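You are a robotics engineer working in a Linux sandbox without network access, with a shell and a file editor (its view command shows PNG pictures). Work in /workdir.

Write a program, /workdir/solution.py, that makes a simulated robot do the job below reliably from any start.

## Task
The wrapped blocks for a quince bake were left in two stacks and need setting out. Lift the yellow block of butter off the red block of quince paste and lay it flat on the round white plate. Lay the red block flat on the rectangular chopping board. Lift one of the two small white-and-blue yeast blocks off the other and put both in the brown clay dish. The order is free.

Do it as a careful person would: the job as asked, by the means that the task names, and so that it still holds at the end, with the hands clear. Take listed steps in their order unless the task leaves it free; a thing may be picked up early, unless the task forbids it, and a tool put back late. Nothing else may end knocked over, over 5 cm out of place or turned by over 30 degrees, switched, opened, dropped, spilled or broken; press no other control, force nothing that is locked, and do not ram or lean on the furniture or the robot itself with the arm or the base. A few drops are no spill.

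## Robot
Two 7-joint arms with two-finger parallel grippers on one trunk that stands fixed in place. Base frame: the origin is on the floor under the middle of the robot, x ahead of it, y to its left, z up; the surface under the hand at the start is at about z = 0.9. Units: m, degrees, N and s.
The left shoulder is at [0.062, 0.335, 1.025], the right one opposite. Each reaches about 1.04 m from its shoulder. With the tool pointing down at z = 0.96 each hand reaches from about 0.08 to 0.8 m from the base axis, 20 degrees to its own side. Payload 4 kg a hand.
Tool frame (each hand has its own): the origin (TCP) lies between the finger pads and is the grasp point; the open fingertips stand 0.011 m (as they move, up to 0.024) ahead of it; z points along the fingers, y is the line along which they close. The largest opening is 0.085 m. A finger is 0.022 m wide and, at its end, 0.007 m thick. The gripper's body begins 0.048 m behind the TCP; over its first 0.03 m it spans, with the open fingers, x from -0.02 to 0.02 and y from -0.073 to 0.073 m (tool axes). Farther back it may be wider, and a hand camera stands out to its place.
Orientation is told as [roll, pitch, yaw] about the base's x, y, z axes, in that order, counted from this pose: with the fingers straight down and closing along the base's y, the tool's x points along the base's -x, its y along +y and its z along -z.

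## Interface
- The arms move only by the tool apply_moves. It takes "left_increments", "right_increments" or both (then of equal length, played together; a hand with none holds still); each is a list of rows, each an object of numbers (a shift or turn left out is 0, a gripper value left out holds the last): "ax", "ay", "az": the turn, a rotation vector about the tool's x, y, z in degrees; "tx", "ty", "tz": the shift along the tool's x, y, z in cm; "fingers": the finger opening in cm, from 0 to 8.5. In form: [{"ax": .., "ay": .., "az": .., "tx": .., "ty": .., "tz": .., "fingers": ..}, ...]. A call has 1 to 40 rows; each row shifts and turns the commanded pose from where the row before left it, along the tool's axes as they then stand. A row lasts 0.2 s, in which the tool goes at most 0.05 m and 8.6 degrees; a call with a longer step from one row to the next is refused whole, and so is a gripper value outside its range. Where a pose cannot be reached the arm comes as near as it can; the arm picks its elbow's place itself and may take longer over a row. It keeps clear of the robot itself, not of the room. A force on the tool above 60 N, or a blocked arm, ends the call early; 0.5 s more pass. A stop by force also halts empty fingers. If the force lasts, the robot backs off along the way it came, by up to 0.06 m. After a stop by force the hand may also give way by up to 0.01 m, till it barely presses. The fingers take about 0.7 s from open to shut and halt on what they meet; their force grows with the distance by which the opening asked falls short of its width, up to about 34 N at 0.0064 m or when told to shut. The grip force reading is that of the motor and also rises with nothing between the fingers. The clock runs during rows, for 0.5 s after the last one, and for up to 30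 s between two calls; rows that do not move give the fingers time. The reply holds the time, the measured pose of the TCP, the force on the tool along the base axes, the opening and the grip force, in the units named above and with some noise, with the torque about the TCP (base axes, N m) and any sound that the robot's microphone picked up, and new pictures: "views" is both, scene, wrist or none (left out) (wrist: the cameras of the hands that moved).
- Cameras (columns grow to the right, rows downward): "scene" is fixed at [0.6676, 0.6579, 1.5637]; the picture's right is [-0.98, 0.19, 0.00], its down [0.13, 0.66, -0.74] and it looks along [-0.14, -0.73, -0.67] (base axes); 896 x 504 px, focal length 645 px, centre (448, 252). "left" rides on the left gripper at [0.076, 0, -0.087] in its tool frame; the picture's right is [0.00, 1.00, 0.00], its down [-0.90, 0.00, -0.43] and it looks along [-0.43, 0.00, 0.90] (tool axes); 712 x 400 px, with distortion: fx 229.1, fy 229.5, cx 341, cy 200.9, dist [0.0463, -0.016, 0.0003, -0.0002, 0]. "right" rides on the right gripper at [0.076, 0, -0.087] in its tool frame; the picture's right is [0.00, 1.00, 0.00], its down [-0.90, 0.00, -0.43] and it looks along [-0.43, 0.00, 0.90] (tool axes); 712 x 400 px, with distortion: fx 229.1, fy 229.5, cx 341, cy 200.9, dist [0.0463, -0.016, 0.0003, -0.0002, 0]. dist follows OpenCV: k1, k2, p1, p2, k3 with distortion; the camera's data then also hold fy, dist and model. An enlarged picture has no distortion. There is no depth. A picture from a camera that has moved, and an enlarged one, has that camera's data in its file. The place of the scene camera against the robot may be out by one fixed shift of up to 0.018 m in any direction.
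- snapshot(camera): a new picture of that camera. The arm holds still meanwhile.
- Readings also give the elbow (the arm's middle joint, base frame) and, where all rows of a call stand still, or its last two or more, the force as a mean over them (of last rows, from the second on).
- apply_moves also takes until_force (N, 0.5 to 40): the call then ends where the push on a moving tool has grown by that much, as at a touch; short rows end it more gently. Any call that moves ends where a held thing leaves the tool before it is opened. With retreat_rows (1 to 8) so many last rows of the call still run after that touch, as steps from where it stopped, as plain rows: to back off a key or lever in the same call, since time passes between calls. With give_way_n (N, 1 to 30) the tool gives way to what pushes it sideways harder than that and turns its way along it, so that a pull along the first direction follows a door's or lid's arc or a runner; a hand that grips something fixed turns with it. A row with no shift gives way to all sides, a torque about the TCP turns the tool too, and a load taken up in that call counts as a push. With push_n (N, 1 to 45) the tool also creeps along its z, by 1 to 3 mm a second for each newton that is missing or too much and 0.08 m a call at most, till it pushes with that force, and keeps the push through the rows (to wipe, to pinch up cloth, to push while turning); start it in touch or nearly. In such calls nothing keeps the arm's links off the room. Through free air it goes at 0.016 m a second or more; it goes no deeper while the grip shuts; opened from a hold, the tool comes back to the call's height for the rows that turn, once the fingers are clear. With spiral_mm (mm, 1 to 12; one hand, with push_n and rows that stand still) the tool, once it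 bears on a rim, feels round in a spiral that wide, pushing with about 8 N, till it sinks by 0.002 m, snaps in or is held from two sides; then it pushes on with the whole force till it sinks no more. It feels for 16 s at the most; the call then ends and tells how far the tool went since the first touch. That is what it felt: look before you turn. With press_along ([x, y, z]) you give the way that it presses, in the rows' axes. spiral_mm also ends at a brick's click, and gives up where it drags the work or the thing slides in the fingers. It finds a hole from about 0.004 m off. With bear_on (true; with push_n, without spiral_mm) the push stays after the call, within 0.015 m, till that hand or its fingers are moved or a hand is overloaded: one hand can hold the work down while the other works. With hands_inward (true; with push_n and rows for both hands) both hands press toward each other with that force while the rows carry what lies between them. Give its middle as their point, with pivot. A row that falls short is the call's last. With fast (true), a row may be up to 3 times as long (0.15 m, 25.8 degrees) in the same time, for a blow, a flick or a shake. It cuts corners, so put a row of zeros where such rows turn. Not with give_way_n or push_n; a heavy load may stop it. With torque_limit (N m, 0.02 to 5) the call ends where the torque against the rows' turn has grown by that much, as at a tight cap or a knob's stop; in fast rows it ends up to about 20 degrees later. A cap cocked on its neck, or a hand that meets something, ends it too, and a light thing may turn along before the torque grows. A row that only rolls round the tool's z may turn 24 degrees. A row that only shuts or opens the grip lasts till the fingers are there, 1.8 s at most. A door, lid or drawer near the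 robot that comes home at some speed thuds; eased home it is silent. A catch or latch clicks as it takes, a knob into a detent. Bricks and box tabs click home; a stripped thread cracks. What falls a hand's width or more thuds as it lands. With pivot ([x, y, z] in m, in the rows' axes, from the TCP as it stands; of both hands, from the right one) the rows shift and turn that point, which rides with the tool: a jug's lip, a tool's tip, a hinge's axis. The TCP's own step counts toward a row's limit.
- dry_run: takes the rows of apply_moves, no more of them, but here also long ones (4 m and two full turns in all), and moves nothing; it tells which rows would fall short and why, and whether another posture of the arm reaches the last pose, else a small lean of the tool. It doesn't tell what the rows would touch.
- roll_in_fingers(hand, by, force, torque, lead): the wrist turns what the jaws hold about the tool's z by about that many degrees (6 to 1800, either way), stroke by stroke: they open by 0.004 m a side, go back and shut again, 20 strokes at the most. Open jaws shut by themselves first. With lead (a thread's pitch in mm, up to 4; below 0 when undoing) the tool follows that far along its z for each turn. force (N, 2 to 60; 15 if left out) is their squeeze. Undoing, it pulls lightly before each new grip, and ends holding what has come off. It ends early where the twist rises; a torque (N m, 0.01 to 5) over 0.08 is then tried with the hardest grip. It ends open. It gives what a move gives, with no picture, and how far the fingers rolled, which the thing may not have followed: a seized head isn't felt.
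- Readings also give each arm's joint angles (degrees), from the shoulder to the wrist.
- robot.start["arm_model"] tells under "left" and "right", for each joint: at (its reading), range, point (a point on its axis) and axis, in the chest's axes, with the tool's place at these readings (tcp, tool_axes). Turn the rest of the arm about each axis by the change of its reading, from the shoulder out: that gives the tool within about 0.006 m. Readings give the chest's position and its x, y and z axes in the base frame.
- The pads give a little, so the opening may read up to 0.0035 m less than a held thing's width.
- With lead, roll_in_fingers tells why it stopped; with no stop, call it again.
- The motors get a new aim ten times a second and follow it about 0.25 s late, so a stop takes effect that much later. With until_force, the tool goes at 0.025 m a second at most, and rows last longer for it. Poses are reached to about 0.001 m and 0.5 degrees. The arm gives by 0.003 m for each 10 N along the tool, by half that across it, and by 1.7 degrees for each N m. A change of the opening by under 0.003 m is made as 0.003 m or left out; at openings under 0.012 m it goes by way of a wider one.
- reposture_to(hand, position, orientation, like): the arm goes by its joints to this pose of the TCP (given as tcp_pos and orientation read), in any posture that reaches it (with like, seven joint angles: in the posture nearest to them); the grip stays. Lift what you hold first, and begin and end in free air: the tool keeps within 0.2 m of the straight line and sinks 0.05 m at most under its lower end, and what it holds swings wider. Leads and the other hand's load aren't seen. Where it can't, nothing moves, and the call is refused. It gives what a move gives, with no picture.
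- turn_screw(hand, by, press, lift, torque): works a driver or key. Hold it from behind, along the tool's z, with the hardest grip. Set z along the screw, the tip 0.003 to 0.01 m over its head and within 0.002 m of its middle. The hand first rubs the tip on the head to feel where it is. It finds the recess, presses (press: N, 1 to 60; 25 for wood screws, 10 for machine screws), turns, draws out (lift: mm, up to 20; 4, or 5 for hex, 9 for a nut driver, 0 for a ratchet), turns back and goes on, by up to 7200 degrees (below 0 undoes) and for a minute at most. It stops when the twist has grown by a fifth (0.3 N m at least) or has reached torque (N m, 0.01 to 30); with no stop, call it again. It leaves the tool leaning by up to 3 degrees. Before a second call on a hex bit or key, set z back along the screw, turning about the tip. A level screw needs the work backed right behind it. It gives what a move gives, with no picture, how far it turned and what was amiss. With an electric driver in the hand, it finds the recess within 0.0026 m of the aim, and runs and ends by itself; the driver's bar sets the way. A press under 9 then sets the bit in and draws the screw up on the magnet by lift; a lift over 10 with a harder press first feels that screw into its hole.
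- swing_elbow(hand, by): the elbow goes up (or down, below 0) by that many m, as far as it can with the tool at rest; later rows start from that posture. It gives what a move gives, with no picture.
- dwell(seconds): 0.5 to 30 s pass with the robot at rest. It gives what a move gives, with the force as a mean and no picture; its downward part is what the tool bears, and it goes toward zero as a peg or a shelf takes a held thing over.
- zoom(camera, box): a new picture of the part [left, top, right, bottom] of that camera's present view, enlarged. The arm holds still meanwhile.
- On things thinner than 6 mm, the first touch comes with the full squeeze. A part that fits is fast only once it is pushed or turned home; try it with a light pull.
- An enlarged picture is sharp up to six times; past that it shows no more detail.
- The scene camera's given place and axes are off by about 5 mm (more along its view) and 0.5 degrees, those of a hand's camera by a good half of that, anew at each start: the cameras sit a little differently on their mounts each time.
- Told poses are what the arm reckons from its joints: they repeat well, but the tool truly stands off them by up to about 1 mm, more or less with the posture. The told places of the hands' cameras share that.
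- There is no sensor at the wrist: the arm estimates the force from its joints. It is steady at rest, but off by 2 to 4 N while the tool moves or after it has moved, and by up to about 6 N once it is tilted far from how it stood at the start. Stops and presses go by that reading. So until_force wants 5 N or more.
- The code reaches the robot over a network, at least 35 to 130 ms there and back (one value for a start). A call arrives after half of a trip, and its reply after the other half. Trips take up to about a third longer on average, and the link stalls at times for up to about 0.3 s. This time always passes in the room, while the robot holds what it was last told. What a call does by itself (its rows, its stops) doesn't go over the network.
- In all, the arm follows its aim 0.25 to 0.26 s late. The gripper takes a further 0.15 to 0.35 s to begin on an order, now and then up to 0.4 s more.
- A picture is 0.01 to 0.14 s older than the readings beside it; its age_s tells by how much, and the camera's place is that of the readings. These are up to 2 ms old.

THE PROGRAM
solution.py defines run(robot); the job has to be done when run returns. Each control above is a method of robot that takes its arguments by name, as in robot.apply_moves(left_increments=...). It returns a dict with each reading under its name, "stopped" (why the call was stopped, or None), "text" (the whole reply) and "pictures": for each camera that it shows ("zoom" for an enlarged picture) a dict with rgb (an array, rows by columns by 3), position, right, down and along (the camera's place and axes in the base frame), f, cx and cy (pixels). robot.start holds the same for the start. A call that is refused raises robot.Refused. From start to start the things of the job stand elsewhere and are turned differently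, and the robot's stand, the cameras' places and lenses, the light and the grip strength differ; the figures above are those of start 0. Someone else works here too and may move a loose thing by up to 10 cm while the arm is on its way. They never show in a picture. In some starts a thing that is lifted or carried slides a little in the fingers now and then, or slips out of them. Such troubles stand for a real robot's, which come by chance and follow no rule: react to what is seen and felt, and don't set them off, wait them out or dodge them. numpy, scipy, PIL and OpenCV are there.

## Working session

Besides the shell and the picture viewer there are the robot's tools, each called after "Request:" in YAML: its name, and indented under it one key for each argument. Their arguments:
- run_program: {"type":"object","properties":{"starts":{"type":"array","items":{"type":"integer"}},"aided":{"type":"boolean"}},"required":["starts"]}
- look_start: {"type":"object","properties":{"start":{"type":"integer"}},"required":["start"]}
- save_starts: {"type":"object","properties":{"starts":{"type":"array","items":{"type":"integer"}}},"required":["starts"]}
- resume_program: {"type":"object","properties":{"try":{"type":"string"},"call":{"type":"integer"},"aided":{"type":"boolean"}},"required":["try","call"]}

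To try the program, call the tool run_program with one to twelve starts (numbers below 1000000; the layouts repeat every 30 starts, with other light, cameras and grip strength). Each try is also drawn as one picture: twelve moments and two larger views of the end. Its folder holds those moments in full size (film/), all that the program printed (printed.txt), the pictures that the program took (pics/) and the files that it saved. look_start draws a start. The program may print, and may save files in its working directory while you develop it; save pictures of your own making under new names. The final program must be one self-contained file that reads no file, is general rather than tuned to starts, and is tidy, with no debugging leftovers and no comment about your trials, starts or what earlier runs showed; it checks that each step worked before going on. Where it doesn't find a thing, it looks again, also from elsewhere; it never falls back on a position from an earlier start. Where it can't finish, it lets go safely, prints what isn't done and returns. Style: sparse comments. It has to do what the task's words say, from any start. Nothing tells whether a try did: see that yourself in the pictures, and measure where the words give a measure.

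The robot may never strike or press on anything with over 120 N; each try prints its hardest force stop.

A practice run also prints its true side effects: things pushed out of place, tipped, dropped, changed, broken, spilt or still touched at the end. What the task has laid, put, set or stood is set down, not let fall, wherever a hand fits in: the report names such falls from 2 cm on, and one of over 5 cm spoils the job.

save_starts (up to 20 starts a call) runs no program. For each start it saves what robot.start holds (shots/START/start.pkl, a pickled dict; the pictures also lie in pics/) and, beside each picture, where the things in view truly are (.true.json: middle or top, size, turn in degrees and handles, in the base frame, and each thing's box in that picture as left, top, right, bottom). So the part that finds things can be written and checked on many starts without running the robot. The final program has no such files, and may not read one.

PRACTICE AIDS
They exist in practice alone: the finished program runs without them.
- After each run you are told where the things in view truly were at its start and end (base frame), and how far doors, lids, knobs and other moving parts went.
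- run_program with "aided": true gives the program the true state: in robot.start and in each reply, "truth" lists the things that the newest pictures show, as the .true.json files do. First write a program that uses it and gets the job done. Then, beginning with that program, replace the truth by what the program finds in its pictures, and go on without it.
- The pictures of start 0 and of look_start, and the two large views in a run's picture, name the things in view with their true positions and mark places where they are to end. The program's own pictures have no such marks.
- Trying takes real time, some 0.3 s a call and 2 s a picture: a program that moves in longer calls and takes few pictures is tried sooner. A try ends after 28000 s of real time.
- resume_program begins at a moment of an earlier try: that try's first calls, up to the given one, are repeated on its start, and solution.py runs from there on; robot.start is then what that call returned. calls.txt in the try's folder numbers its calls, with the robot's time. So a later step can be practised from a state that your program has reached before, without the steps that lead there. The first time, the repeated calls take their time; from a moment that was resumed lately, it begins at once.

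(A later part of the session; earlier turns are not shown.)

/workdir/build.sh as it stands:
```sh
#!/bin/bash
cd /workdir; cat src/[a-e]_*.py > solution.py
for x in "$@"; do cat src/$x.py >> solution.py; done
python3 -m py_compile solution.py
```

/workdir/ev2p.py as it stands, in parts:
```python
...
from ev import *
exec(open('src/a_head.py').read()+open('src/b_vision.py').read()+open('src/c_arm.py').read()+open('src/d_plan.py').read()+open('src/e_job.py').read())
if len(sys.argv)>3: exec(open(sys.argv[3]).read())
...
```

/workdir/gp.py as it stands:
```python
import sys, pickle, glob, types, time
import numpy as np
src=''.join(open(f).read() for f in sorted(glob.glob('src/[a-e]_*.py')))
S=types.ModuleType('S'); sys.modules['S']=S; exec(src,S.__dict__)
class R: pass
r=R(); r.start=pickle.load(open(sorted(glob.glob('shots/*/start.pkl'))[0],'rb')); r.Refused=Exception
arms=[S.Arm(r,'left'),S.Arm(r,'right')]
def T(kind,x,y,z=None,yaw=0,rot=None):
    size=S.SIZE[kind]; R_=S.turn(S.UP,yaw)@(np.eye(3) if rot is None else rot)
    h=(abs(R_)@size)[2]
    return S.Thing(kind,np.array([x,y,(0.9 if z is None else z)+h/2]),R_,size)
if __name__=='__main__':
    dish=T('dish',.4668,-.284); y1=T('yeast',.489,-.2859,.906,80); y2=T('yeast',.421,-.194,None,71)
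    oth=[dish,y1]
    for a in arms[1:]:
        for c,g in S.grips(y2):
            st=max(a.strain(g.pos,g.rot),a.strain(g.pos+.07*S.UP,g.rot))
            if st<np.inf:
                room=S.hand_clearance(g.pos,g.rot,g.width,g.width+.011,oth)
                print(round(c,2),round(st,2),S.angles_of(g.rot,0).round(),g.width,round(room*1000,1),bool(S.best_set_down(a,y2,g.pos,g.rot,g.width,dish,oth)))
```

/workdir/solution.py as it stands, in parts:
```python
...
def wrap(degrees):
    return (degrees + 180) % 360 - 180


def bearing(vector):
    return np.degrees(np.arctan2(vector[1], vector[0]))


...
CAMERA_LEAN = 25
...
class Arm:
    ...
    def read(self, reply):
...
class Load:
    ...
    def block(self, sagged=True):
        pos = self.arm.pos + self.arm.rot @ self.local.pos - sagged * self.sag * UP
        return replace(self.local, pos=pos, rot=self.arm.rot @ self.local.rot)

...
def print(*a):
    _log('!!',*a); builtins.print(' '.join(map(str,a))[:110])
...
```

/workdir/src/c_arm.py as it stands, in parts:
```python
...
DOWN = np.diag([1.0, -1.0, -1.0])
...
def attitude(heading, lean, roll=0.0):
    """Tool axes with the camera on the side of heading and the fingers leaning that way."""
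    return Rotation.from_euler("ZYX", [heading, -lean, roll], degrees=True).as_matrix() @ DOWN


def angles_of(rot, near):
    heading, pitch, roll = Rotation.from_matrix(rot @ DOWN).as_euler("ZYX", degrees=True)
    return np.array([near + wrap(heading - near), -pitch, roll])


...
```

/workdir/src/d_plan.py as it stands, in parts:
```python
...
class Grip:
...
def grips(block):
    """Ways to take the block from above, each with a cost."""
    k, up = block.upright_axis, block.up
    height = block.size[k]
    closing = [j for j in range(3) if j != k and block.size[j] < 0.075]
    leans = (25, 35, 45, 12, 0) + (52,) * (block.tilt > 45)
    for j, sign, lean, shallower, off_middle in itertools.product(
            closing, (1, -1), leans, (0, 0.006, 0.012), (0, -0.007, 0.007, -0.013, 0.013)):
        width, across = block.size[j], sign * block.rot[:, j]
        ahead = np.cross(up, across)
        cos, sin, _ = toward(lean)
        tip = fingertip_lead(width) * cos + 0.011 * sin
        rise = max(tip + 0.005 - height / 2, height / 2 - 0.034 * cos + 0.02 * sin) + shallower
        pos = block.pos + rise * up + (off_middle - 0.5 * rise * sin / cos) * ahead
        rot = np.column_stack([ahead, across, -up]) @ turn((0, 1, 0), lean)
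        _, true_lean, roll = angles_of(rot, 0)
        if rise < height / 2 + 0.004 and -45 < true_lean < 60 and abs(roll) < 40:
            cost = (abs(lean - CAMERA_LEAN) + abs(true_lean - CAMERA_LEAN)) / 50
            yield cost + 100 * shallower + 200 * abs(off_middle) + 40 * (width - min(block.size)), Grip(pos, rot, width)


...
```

```bash
cd /workdir && cat src/e_job.py; cat src/z_debug.py src/z_slip.py
```

```text
# ---------------------------------------------------------------- the job

BLOCKS = ("butter", "quince", "first yeast", "second yeast")
BENEATH = {"butter": "quince", "first yeast": "second yeast"}
WORK_MIDDLE, WORK_SPAN = np.array([0.62, 0.08, COUNTER]), 0.66
# Back and aside (m) from above a thing, for the slanting one of two close views.
SLANTS = ((0.075, 0.035), (0.085, 0.0), (0.03, 0.07))
ATTEMPTS = 7
# Grip forces (N). Butter and paste dent under much more than the firm one.
EMPTY_GRIP, GENTLE_GRIP, FIRM_GRIP = 3, 9.5, 12


def kind_of(name):
    return name.split()[-1]


def uppermost(thing):
    """The upper block if the thing is a stack of two, else the thing itself."""
    size = SIZE[thing.kind]
    return replace(thing, pos=thing.pos + thing.rot[:, 2] * (thing.size[2] - size[2]) / 2, size=size)


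class Findings(dict):
    """Measured things by name."""

    def __missing__(self, name):
        raise Trouble(f"the {name} has to be found again")


class Load:
    """A block in the fingers. The print on its top, as seen when gripped, tells if it slides down."""

    def __init__(self, arm, name, block, width):
        self.arm, self.name, self.width = arm, name, width
        self.origin = arm.pos, arm.rot
        self.local = replace(block, pos=(block.pos - arm.pos) @ arm.rot * [1, 0, 1], rot=arm.rot.T @ block.rot)
        self.sag = 0.0
        self.face = self.pattern = None

    def block(self, sagged=True):
        pos = self.arm.pos + self.arm.rot @ self.local.pos - sagged * self.sag * UP
        return replace(self.local, pos=pos, rot=self.arm.rot @ self.local.rot)

    def look(self):
        return self.arm.look(self.block(sagged=False).pos - 0.03 * UP + 0.02 * toward(self.arm.angles[0]), 0.13)

    def remember(self):
        block, view = self.block(), self.look()
        k, half = block.upright_axis, np.array(block.size) / 2
        low, high = EDGE_RADIUS / 2 - half, half - EDGE_RADIUS / 2
        low[k] = high[k] = half[k] * block.up @ block.rot[:, k]
        face = (block.pos + lattice(low, high, half[0] / 18) @ block.rot.T - self.arm.pos) @ self.arm.rot
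        self.face = face[face[:, 0] > -0.03]
        self.pattern = view.patterns(self.arm.pos + self.face[None] @ self.arm.rot.T)[0]

    def watch(self, view):
        ahead, down = lattice((-0.004, -0.004), (0.004, 0.032), 0.001).T
        slides = np.outer(ahead, toward(self.arm.angles[0])) - np.outer(down, UP)
        likeness = view.patterns(self.arm.pos + self.face @ self.arm.rot.T + slides[:, None]) @ self.pattern
        if likeness.max() > 0.6:
            self.sag = down[likeness.argmax()] * (likeness.max() > likeness[down < 0.003].max() + 0.015)


class Job:
    def __init__(self, robot):
        self.arms = [Arm(robot, "left"), Arm(robot, "right")]
        self.things = Findings()
        self.glimpsed = {}
        self.doubts = 0
        self.done = set()
        self.load = None

    def others(self, name):
        return [thing for other, thing in self.things.items() if other != name]

    def obstacles(self, name):
        return [thing for other, thing in {**self.glimpsed, **self.things}.items() if other != name]

    def place_for(self, name):
        return self.things[PLACE_OF[kind_of(name)]]

    def landmarks(self, name):
        """The block's place and the blocks that are already set out there."""
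        kind = kind_of(name)
        return [PLACE_OF[kind]] + [other for other in self.done if kind_of(other) == kind]

    def undone(self):
        return [name for name in BLOCKS if name not in self.done]

    def doubt(self, name):
        self.glimpsed[name] = self.things.pop(name)

    def arm_for(self, *points):
        """The arm nearest to these points, with the other one out of its way."""
        near, far = sorted(self.arms, key=lambda arm: max(apart(p, arm.shoulder) for p in points))
        far.park()
        return near

    # -- finding things

    def candidates(self, name, views, middle, span, fitter=slid):
        """Fitted poses for the named thing, best first."""
        kind, others = kind_of(name), self.others(name)
        found = [fitter(guess, views, others) for guess in guesses(kind, views, middle, span, others)]
        if kind not in PLACE_OF:
            return sorted(found, key=lambda t: -t.match)
        twins = [t for t in others if t.kind == kind]
        found = [t for t in found if -0.014 < t.bottom - COUNTER < 0.07
                 and all(twin.gap(uppermost(t).pos[None])[0] > 0.004 for twin in twins)]
        return [uppermost(t) for t in sorted(
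            found, key=lambda t: oddness(t, others) - t.match - 0.04 * (t.size != SIZE[kind]))]

    def survey(self):
        """Look over the counter with both hands at rest, and note what is new or has moved."""
        for arm in self.arms:
            arm.park()
        views = [arm.look(arm.pos + 0.15 * toward(arm.angles[0]) - 0.42 * UP, 0.32) for arm in self.arms]
        for name in ("plate", "board", "dish", *BLOCKS):
            known = self.things.get(name)
            if not known and name in BENEATH.values():
                continue
            if known and max(fit(known, [v], NEARLY_SLIDING, self.others(name)).match for v in views) > 0.5:
                continue
            found = [t for v in views for t in self.candidates(name, [v], WORK_MIDDLE, WORK_SPAN)[:1]]
            best = max(found, key=lambda t: t.match - 0.1 * (t.tilt > 1), default=None)
            if best and best.match > (GOOD_MATCH if known else 0.5):
                (self.glimpsed if name in BLOCKS else self.things)[name] = best
                if known and apart(known.pos, best.pos) > 0.02:
                    self.done -= {n for n in BLOCKS if name in (n, PLACE_OF[kind_of(n)])}

    def leads(self, name):
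        """Places worth a close look: where the thing was last, then what wider views suggest."""
        known = [seen[name] for seen in (self.things, self.glimpsed) if name in seen]
        yield from known
        stations = [t.pos[:2] - [0.06, 0] for t in known[:1]] + [(0.5, 0.05), (0.52, -0.25), (0.5, 0.35), (0.66, 0.05)]
        for station in stations:
            arm = self.arm_for(station)
            arm.hover(np.array([*station, COUNTER + 0.36]))
            below = np.array([station[0] + 0.07, station[1], COUNTER])
            offered = []
            for thing in self.candidates(name, [arm.look(below, 0.22)], below, 0.42):
                enough = 0.4 if any(apart(thing.pos, t.pos) < 0.2 for t in known) else 0.65
                if thing.match > enough and len(offered) < 2 and all(apart(thing.pos, t.pos) > 0.06 for t in offered):
                    offered.append(thing)
                    yield thing

    def close_views(self, lead, slant):
        """One slanting view of the lead and one from above it."""
        place = self.things.get(PLACE_OF.get(lead.kind))
        arm = self.arm_for(lead.pos, (place or lead).pos)
        outward = toward(bearing(lead.pos - arm.shoulder))
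        aside = np.cross(UP, outward) * np.sign(WORK_MIDDLE[1] - lead.pos[1])
        views = []
        for shift in (slant[1] * aside - slant[0] * outward, -0.015 * outward):
            arm.hover(np.append((lead.pos + shift)[:2], max(lead.top, COUNTER + 0.05) + 0.2))
            views.append(arm.look(lead.pos, 0.105 if lead.kind in PLACE_OF else 0.17))
        return views

    def locate(self, name):
        """Measure where the thing is from two close views, searching for it if need be."""
        for lead, slant in zip(self.leads(name), itertools.cycle(SLANTS)):
            for _ in range(3):
                views = self.close_views(lead, slant)
                found = self.candidates(name, views, lead.pos, 0.18, posed if name in BLOCKS else slid)
                if not found or found[0].match < GOOD_MATCH:
                    break
                if apart(found[0].pos, lead.pos) < 0.035:
                    self.things[name] = found[0]
                    self.glimpsed.pop(name, None)
                    if name in BLOCKS:
                        self.take_in_surroundings(name, views)
                    return
                lead = found[0]
        self.things.pop(name, None)
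        self.glimpsed.pop(name, None)
        raise DeadEnd(f"the {name} is not to be seen")

    def take_in_surroundings(self, name, views):
        """Update what lies round and beneath a block just measured, and rest it on what bears it."""
        block = self.things[name]
        lower = BENEATH.get(name) if is_stacked(block) else None
        for other, thing in list(self.things.items()):
            if other in (name, lower) or distance_outside(thing, block.pos) > 0.05 or self.refit(other, views):
                continue
            if other == PLACE_OF[block.kind]:
                self.doubt(other)
            elif other in BLOCKS and thing.gap(block.hull()).min() < -0.008:
                del self.things[other]
                self.done.discard(other)
        if lower in self.undone():
            size = SIZE[kind_of(lower)]
            self.things[lower] = Thing(kind_of(lower), np.append(block.pos[:2], COUNTER + size[2] / 2), block.rot, size)
        drop = height_over_support(block, self.others(name))
        if block.tilt < 1 and abs(drop) < HEIGHT_DOUBT:
            self.things[name] = at_height(block, block.pos[2] - drop, views[-1])

    def refit(self, name, views):
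        """Update a thing from these views, if they show it; tell whether they did."""
        thing = self.things[name]
        found = slid(thing, views, self.others(name))
        seen = found.match >= (GOOD_MATCH if apart(found.pos, thing.pos) > 0.005 else 0.55)
        if not seen and thing.kind != "yeast":
            found = (self.candidates(name, views, thing.pos, 0.25) + [found])[0]
            seen = found.match >= GOOD_MATCH
        if seen:
            self.things[name] = found
        return seen

    # -- moving a block

    def pick(self, name, force):
        block, place = self.things[name], self.place_for(name)
        if any(t.bottom > block.top - 0.012 and distance_outside(block, t.pos) < 0 for t in self.others(name)):
            raise DeadEnd("something lies on it")
        for arm in sorted(self.arms, key=lambda a: max(apart(t.pos, a.shoulder) for t in (block, place))):
            grip = best_grip(arm, block, place, self.obstacles(name))
            if grip:
                break
        else:
            raise DeadEnd("there is no room to grip it")
        next(a for a in self.arms if a is not arm).park()
        arm.set_fingers(grip.opening)
        arm.travel(*raised(grip.pos, grip.rot, block.top + 0.03))

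        seen = self.seen_by(arm, name)
        if apart(seen.pos, block.pos) > 0.012:
            raise Trouble("it has moved")
        spin = seen.rot @ block.rot.T
        pos, rot = seen.pos + spin @ (grip.pos - block.pos), spin @ grip.rot
        arm.move([raised(pos, rot, block.top + 0.028)])
        if arm.move([(pos, rot)], step=0.005, touch=8):
            if np.linalg.norm(arm.pos - pos) > 0.012:
                raise Trouble("the fingers met something on their way")
            arm.move([backed(arm.pos, arm.rot, 0.003)])
        aimed, seen = seen, self.seen_by(arm, name)
        if apart(seen.pos, aimed.pos) > 0.007:
            raise Trouble("it has moved")

        self.load = Load(arm, name, seen, grip.width)
        if seen.kind != "yeast":
            arm.set_fingers(grip.width + 0.001)
            if arm.squeeze > GENTLE_GRIP:
                raise Trouble("it lies askew in the fingers")
        arm.grasp(grip.width, force)
        self.load.remember()

    def seen_by(self, arm, name):
        """The resting block as the hand's camera shows it now. Its known height trims the camera's range."""
        block, others = self.things[name], self.others(name)
        view = arm.look(block.pos, 0.085)
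        found = fit(fit(block, [view], SLIDING, others, COARSE[1:]), [view], LEVEL, others)
        if found.match < GOOD_MATCH - 0.1 or abs(found.pos[2] - block.pos[2]) > 0.016:
            raise Trouble("it is not where it was")
        seen = self.things[name] = at_height(found, block.pos[2], view)
        arm.trim = np.clip(arm.trim + (seen.pos - found.pos) @ view.axes[2], -0.012, 0.012)
        return seen

    def carry(self, way, **options):
        """Move with the block in the hand, and keep track of it."""
        load = self.load
        try:
            touched = load.arm.move(way, **options)
        except Trouble:
            load.origin = load.arm.pos, load.arm.rot
            raise
        finally:
            self.things[load.name] = load.block()
        if load.arm.squeeze < EMPTY_GRIP:
            raise Trouble("it has slipped out")
        return touched

    def carry_over(self, pos, rot):
        load = self.load
        self.carry(carry_way(load.arm, load.block(), pos, rot, self.obstacles(load.name)), step=0.031)

    def check_load(self):
        """See how the block sits in the fingers and how its place stands; list the landmarks not seen."""
        name, view = self.load.name, self.load.look()
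        self.load.watch(view)
        self.things[name] = self.load.block()
        place, *mates = self.landmarks(name)
        before = self.things[place].pos
        if not self.refit(place, [view]):
            return [place]
        for mate in mates:
            self.things[mate].pos = self.things[mate].pos + self.things[place].pos - before
        return [mate for mate in mates if not self.refit(mate, [view])]

    def put(self):
        load, arm, name = self.load, self.load.arm, self.load.name
        place = PLACE_OF[kind_of(name)]
        checked = False
        for _ in range(8):
            block = load.block()
            plan = best_set_down(arm, block, arm.pos, arm.rot, load.width, self.things[place], self.obstacles(name))
            if not plan:
                raise Trouble("there is no room to set it down")
            _, pos, rot = plan
            if not checked or apart(pos, arm.pos) > 0.006:
                self.carry_over(pos, rot)
                unseen = self.check_load()
                if unseen and self.doubts < 3:
                    self.doubts += 1
                    self.doubt(unseen[0])
                    raise Trouble(f"the {unseen[0]} is not where it was")
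                checked = True
                continue
            self.carry([(np.append(pos[:2], arm.pos[2]), rot)])
            touched = (self.carry([(pos + 0.01 * UP, rot)], step=0.005, touch=7)
                       or self.carry([(pos - (0.012 + max(load.sag, 0)) * UP, rot)], step=0.002, touch=6))
            self.check_load()
            rests = any(lies_in(load.block(sagged), self.things[place]) for sagged in (True, False))
            if touched and rests:
                self.let_go()
                return
            checked = False
        raise Trouble(f"it did not come to rest on the {place}")

    def let_go(self):
        arm, self.load = self.load.arm, None
        arm.set_fingers(arm.opening + 0.012)
        arm.move([backed(arm.pos, arm.rot, 0.06)], step=0.015)
        arm.set_fingers(FULL_OPENING)

    def recover(self):
        """Leave the hand empty and clear. A block is set down where it was taken, or where its carry failed."""
        if not self.load:
            return
        arm, (pos, rot) = self.load.arm, self.load.origin
        if arm.squeeze >= EMPTY_GRIP and apart(pos, arm.pos) > 0.01:
            tried(self.carry_over, pos, rot)
        if arm.squeeze >= EMPTY_GRIP:
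            tried(self.carry, [(np.append(arm.pos[:2], COUNTER + 0.015), arm.rot)], step=0.003, touch=6)
        self.let_go()

    def is_set_out(self, name):
        block, place = self.things[name], self.place_for(name)
        leaves_room = name != "first yeast" or "second yeast" in self.done or apart(block.pos, place.pos) > 0.015
        return lies_in(block, place) and leaves_room

    def can_grip(self, name):
        return any(best_grip(arm, self.things[name], self.place_for(name), self.obstacles(name)) for arm in self.arms)

    def set_out(self, name):
        """Bring the block to its place and see it there. One that fell there is set down anew."""
        fell, dead_ends = False, 0
        for attempt in range(ATTEMPTS + 1):
            try:
                self.recover()
                self.locate(name)
                for landmark in reversed(self.landmarks(name)):
                    if landmark not in self.things:
                        self.locate(landmark)
                if self.is_set_out(name) and not (fell and self.can_grip(name)):
                    self.done.add(name)
                    return
                if attempt < ATTEMPTS:
                    self.pick(name, FIRM_GRIP if fell else GENTLE_GRIP)
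                    fell = True
                    self.put()
                    fell = False
            except Trouble as trouble:
                print(f"{name}: {trouble}")
                dead_ends += isinstance(trouble, DeadEnd)
                if dead_ends == 2:
                    return


def run(robot):
    job = Job(robot)
    tried(job.survey)
    for _ in range(2):
        if job.undone():
            for name in job.undone():
                job.set_out(name)
            tried(job.recover)
            tried(job.survey)
    print("Not set out: " + ", ".join(job.undone()) if job.undone() else "All four blocks are set out.")


# ================= development logging only
import pickle, time, builtins, traceback
LOG, PICS, TRUTH = [], [], {}
_N = {'butter pack':'butter','quince paste pack':'quince','yeast pack':'yeast','dessert plate':'plate','clay dish':'dish','wooden board':'board'}
def _log(*a): LOG.append(' '.join(map(str,a)))
def print(*a):
    _log('!!',*a); builtins.print(' '.join(map(str,a))[:110])
def _fmt(t):
    if t is None: return 'None'
    s=f"{t.kind} {t.pos.round(4)} up{t.upright_axis} tilt{t.tilt:.0f} yaw{bearing(t.rot[:,1]):.0f} m{t.match:.2f}"
    c=TRUTH.get(t.kind)
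    if c:
        b=min(c,key=lambda u:np.linalg.norm(t.pos-u['centre'])); s+=f" | err {((t.pos-b['centre'])*1000).round(1)} true yaw{b['yaw']:.0f} tilt{b['tilt']}"
    return s
class _Robot:
    def __init__(s,r): s.r=r; s.start=r.start; s.Refused=r.Refused; s.last=r.start
    def apply_moves(s,**k):
        r=s.last=s.r.apply_moves(**k); h='left' if 'left_increments' in k else 'right'
        extra=[l[:150] for l in r['text'].split('\n') if not l.startswith(('left_','right_','chest','clock','stopped','left joints','right joints'))]
        _log('   mv',h[0],len(k[h+'_increments']),k.get('until_force',''),'t',r['clock'],r[h+'_tcp_pos'],r[h+'_orientation'],'w',r[h+'_gripper_width'],r[h+'_gripper_force'],'F',r[h+'_ft_force'],'elb',r[h+'_elbow'],'j',[round(x) for x in r[h+'_joint angles']],(r['stopped'] or '')[:70],extra or '')
        return r
    def reposture_to(s,**k):
        h=k['hand']; b=s.last[h+'_joint angles']
        r=s.last=s.r.reposture_to(**k); _log('   repost',h,b,'->',r[h+'_joint angles'],r['clock'],r[h+'_tcp_pos'],r['stopped']); return r
    def zoom(s,**k):
        r=s.r.zoom(**k); p=dict(r['pictures']['zoom']); p['rgb']=cv2.imencode('.png',p['rgb'])[1]
        by={}
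        for t in r.get('truth',[]):
            if t['name'] in _N and 'centre' in t: by.setdefault(_N[t['name']],[]).append(t)
        TRUTH.update(by)
        who=[f.name for f in traceback.extract_stack() if f.name in('survey','leads','locate','seen_by','check_load','remember')][-1:]
        _log('   pic',len(PICS),who,k['box'])
        PICS.append(dict(tag=(who+['x'])[0]+':'+k['camera'],cam='zoom',pic=p,truth=r.get('truth',[]),r={a:b for a,b in s.last.items() if a not in('pictures','truth','text','arm_model')}))
        return r
_pat=View.patterns
def _p(self,patches):
    r=_pat(self,patches); _p.last=r; return r
View.patterns=_p
_w=Load.watch
def _u(self,view):
    _w(self,view); l=_p.last@self.pattern; g=lattice((-0.004, -0.004), (0.004, 0.032), 0.001)
    _log('   in-hand best %.2f at'%l.max(),(g[l.argmax()]*1000).round(),'unslid %.2f'%l[np.hypot(*g.T)<.003].max())
Load.watch=_u
def _trace(method):
    f=getattr(Job,method)
    def g(self,*a,**k):
        names=[x for x in a if isinstance(x,str)] or ([self.load.name] if self.load else []); t0=time.process_time()
        if method in('pick','put','set_out'): _log('>>',method,names)
        r=f(self,*a,**k)
        if method=='survey':
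            for n,t in [*self.things.items(),*self.glimpsed.items()]: _log('  survey',n,_fmt(t))
        elif method=='candidates':
            for t in r[:3]: _log('     cand',_fmt(t))
            _log('     cpu %.2f'%(time.process_time()-t0))
        elif method not in('pick','put','set_out'): _log('  ',method,r if method=='refit' else '',_fmt(self.things.get(names[0])),['trim']+[round(float(x.trim)*1000,1) for x in self.arms] if method=='seen_by' else '')
        return r
    setattr(Job,method,g)
for _m in('survey','candidates','locate','refit','seen_by','check_load','pick','put','set_out'): _trace(_m)
_run=run
def run(robot):
    try: _run(_Robot(robot))
    finally:
        pickle.dump(PICS,open('log.pkl','wb')); open('log.txt','w').write('\n'.join(LOG))


# ================= development only: let blocks fall at random to exercise the recovery
import random, collections
_rng=random.Random(); _drops=collections.Counter(); _arm_play=Arm.play; _state={'load':None,'armed':False}
_co=Job.carry_over
def _carry_over(self,pos,rot):
    load=self.load
    _state['armed']= _state['load'] is not load and _drops[load.name]<2 and _rng.random()<0.7
    _state['load']=load
    try: _co(self,pos,rot)
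    finally: _state['armed']=False
Job.carry_over=_carry_over
def _play(self,rows,**o):
    if not _state['armed']: return _arm_play(self,rows,**o)
    _state['armed']=False; load=_state['load']; _drops[load.name]+=1
    k=_rng.randrange(0,min(len(rows),36)); rows=[dict(r) for r in rows[:k+3]]
    rows[k]['fingers']=100*min(load.width+0.005,0.085)
    stopped=_arm_play(self,rows,**o)
    _log('   TEST DROP',load.name,'row',k)
    _arm_play(self,[{'fingers':100*(load.width-0.005)}])
    return stopped or 'test: the held thing left the tool'
Arm.play=_play
```

```bash
cd /workdir && python3 - <<'E'
p='src/d_plan.py'
s=open(p).read()
s=s.replace("""    leans = (25, 35, 45, 12, 0) + (52,) * (block.tilt > 45)
""","""    leans = (25, 35, 45, 12, 0, 52) if block.tilt > 45 else (25, 35, 45, 12, 0)
""")
s=s.replace("""            cost = (abs(lean - CAMERA_LEAN) + abs(true_lean - CAMERA_LEAN)) / 50
            yield cost + 100 * shallower + 200 * abs(off_middle) + 40 * (width - min(block.size)), Grip(pos, rot, width)
""","""            cost = (abs(lean - CAMERA_LEAN) + abs(true_lean - CAMERA_LEAN)) / 50 + 40 * (width - min(block.size))
            yield cost + 100 * shallower + 200 * abs(off_middle), Grip(pos, rot, width)
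""")
open(p,'w').write(s)
E
./build.sh && awk 'length>120' solution.py; wc solution.py; cat cov.py; cat tp.py; time python3 cov.py 40; time python3 tp.py
```

```text
 1116  6358 51708 solution.py
from gp import *
rng=np.random.default_rng(0)
def surf(b):
    h=np.array(b.size)/2; P=S.lattice(-h,h,0.004)
    q=np.maximum(abs(P)-(h-S.EDGE_RADIUS),0); return b.pos+P[np.linalg.norm(q,axis=1)<=S.EDGE_RADIUS+1e-6]@b.rot.T
def beside(kind,host,gap,others,inside=False):
    a=rng.uniform(0,360); yaw=rng.uniform(0,180)
    rot=S.turn((0,1,0),90) if kind=='yeast' and rng.random()<.25 else None
    for d in np.arange(0.25,0,-0.001):
        b=T(kind,*(host.pos+d*S.toward(a))[:2],None,yaw,rot)
        if host.gap(surf(b)).min()<gap+0: break
    return b if all(o.gap(surf(b)).min()>0 for o in others if o is not host) and .39<b.pos[0]<.8 else None
def can(b,place,oth):
    return any(S.best_grip(a,b,place,oth) for a in arms)
N=int(sys.argv[1])
for label in sys.argv[2:] or ['yeast-dish','yeast-yeast','yeast-board','butter-plate','butter-quince','quince-board','quince-plate']:
    kind,hk=label.split('-'); ok=0;n=0; t0=time.process_time(); bad=[]
    while n<N:
        x0=rng.uniform(.42,.58); y0=rng.uniform(-.01,.25)
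        dish=T('dish',rng.uniform(.46,.75),min(y0-.27,rng.uniform(-.35,-.1))); plate=T('plate',rng.uniform(.45,.66),y0+rng.uniform(.24,.35)); board=T('board',x0+.23,y0,None,90)
        oth=[dish,plate,board]
        if hk=='quince': oth.append(T('quince',x0,y0))
        if hk=='yeast': oth.append(T('yeast',x0,y0-.16,None,90))
        host=[o for o in oth if o.kind==hk][0]
        if kind=='yeast' and hk!='yeast' and rng.random()<.5: oth.append(T('yeast',dish.pos[0]+.023,dish.pos[1],.906,90))
        b=beside(kind,host,rng.choice([0.0005,0.003,0.008,0.015]),oth)
        if b is None: continue
        n+=1; r_=can(b,{'yeast':dish,'butter':plate,'quince':board}[kind],oth); ok+=r_
        if not r_: bad.append((b.pos[:2].round(2).tolist(),round(S.bearing(host.pos-b.pos)),round(S.bearing(b.rot[:,1]))%90,round(host.gap(surf(b)).min()*1000)))
    print(label,ok,'/',n,'cpu/each %.2f'%((time.process_time()-t0)/n),bad[:5])
from gp import *
rng=np.random.default_rng(1)
for p in(30,45,55,65,75,90):
    ok=n=0
    while n<20:
        x0=rng.uniform(.42,.58); y0=rng.uniform(-.01,.25)
        dish=T('dish',rng.uniform(.46,.75),min(y0-.27,rng.uniform(-.35,-.1))); plate=T('plate',rng.uniform(.45,.66),y0+rng.uniform(.24,.35)); board=T('board',x0+.23,y0,None,90)
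        q=T('quince',x0,y0); oth=[dish,plate,board,T('yeast',x0,y0-.16,None,90),T('yeast',x0,y0-.16,.935,90),q]
        rot=S.turn(S.UP,90+rng.uniform(-25,25))@S.turn((0,1,0),p); dx=rng.uniform(-.02,.02)
        for d in np.arange(.15,0,-.001):
            b=S.Thing('butter',np.array([x0+dx,y0+d,1.]),rot,S.SIZE['butter']); b.pos[2]-=b.bottom-.9
            if q.gap(b.pos+S.lattice(-np.array(b.size)/2+.002,np.array(b.size)/2-.002,.005)@rot.T).min()<0: break
        n+=1; ok+=any(S.best_grip(a,b,plate,oth) for a in arms)
    print(p,ok,n)
yeast-dish 39 / 40 cpu/each 0.17 [([0.78, -0.34], 109, 76, 15)]
yeast-yeast 40 / 40 cpu/each 0.19 []
yeast-board 40 / 40 cpu/each 0.25 []
butter-plate 39 / 40 cpu/each 0.08 [([0.48, 0.55], -53, 33, 3)]
butter-quince 32 / 40 cpu/each 0.20 [([0.44, 0.04], -14, 8, 2), ([0.44, -0.02], 15, 12, 8), ([0.52, 0.19], -58, 29, 0), ([0.51, 0.15], 122, 23, 0), ([0.51, 0.09], 132, 24, 8)]
quince-board 38 / 40 cpu/each 0.13 [([0.75, -0.17], 93, 89, 3), ([0.8, 0.29], -112, 9, 7)]
quince-plate 40 / 40 cpu/each 0.11 []
30 20 20
45 20 20
55 20 20
65 20 20
75 20 20
90 20 20
real	0m45.467s
user	0m45.602s
sys	0m0.028s
<string>:711: UserWarning: Gimbal lock detected. Setting third angle to zero since it is not possible to uniquely determine all angles.

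real	0m6.289s
user	0m6.437s
sys	0m0.048s
```

```bash
cd /workdir && python3 - <<'E'
p='src/c_arm.py'
s=open(p).read()
old="""    heading, pitch, roll = Rotation.from_matrix(rot @ DOWN).as_euler("ZYX", degrees=True)
    return np.array([near + wrap(heading - near), -pitch, roll])
"""
new="""    \"\"\"Heading (within half a turn of near), lean and roll of these tool axes.\"\"\"
    lean, roll = np.degrees([np.arcsin(np.clip(rot[2, 0], -1, 1)), np.arctan2(-rot[2, 1], -rot[2, 2])])
    return np.array([near + wrap(bearing(rot[:, 0]) - near), lean, roll])
"""
assert old in s
open(p,'w').write(s.replace(old,new))
E
./build.sh && python3 - <<'E'
import solution as S, numpy as np
rng=np.random.default_rng(0)
m=0
for _ in range(1000):
    a=rng.uniform([-170,-80,-170],[170,80,170])
    m=max(m,abs(S.angles_of(S.attitude(*a),0)-a).max())
print(m)
E
python3 tp.py; ./build.sh z_debug z_slip
```

```text
8.526512829121202e-14
30 20 20
45 20 20
55 20 20
65 20 20
75 20 20
90 20 20
```

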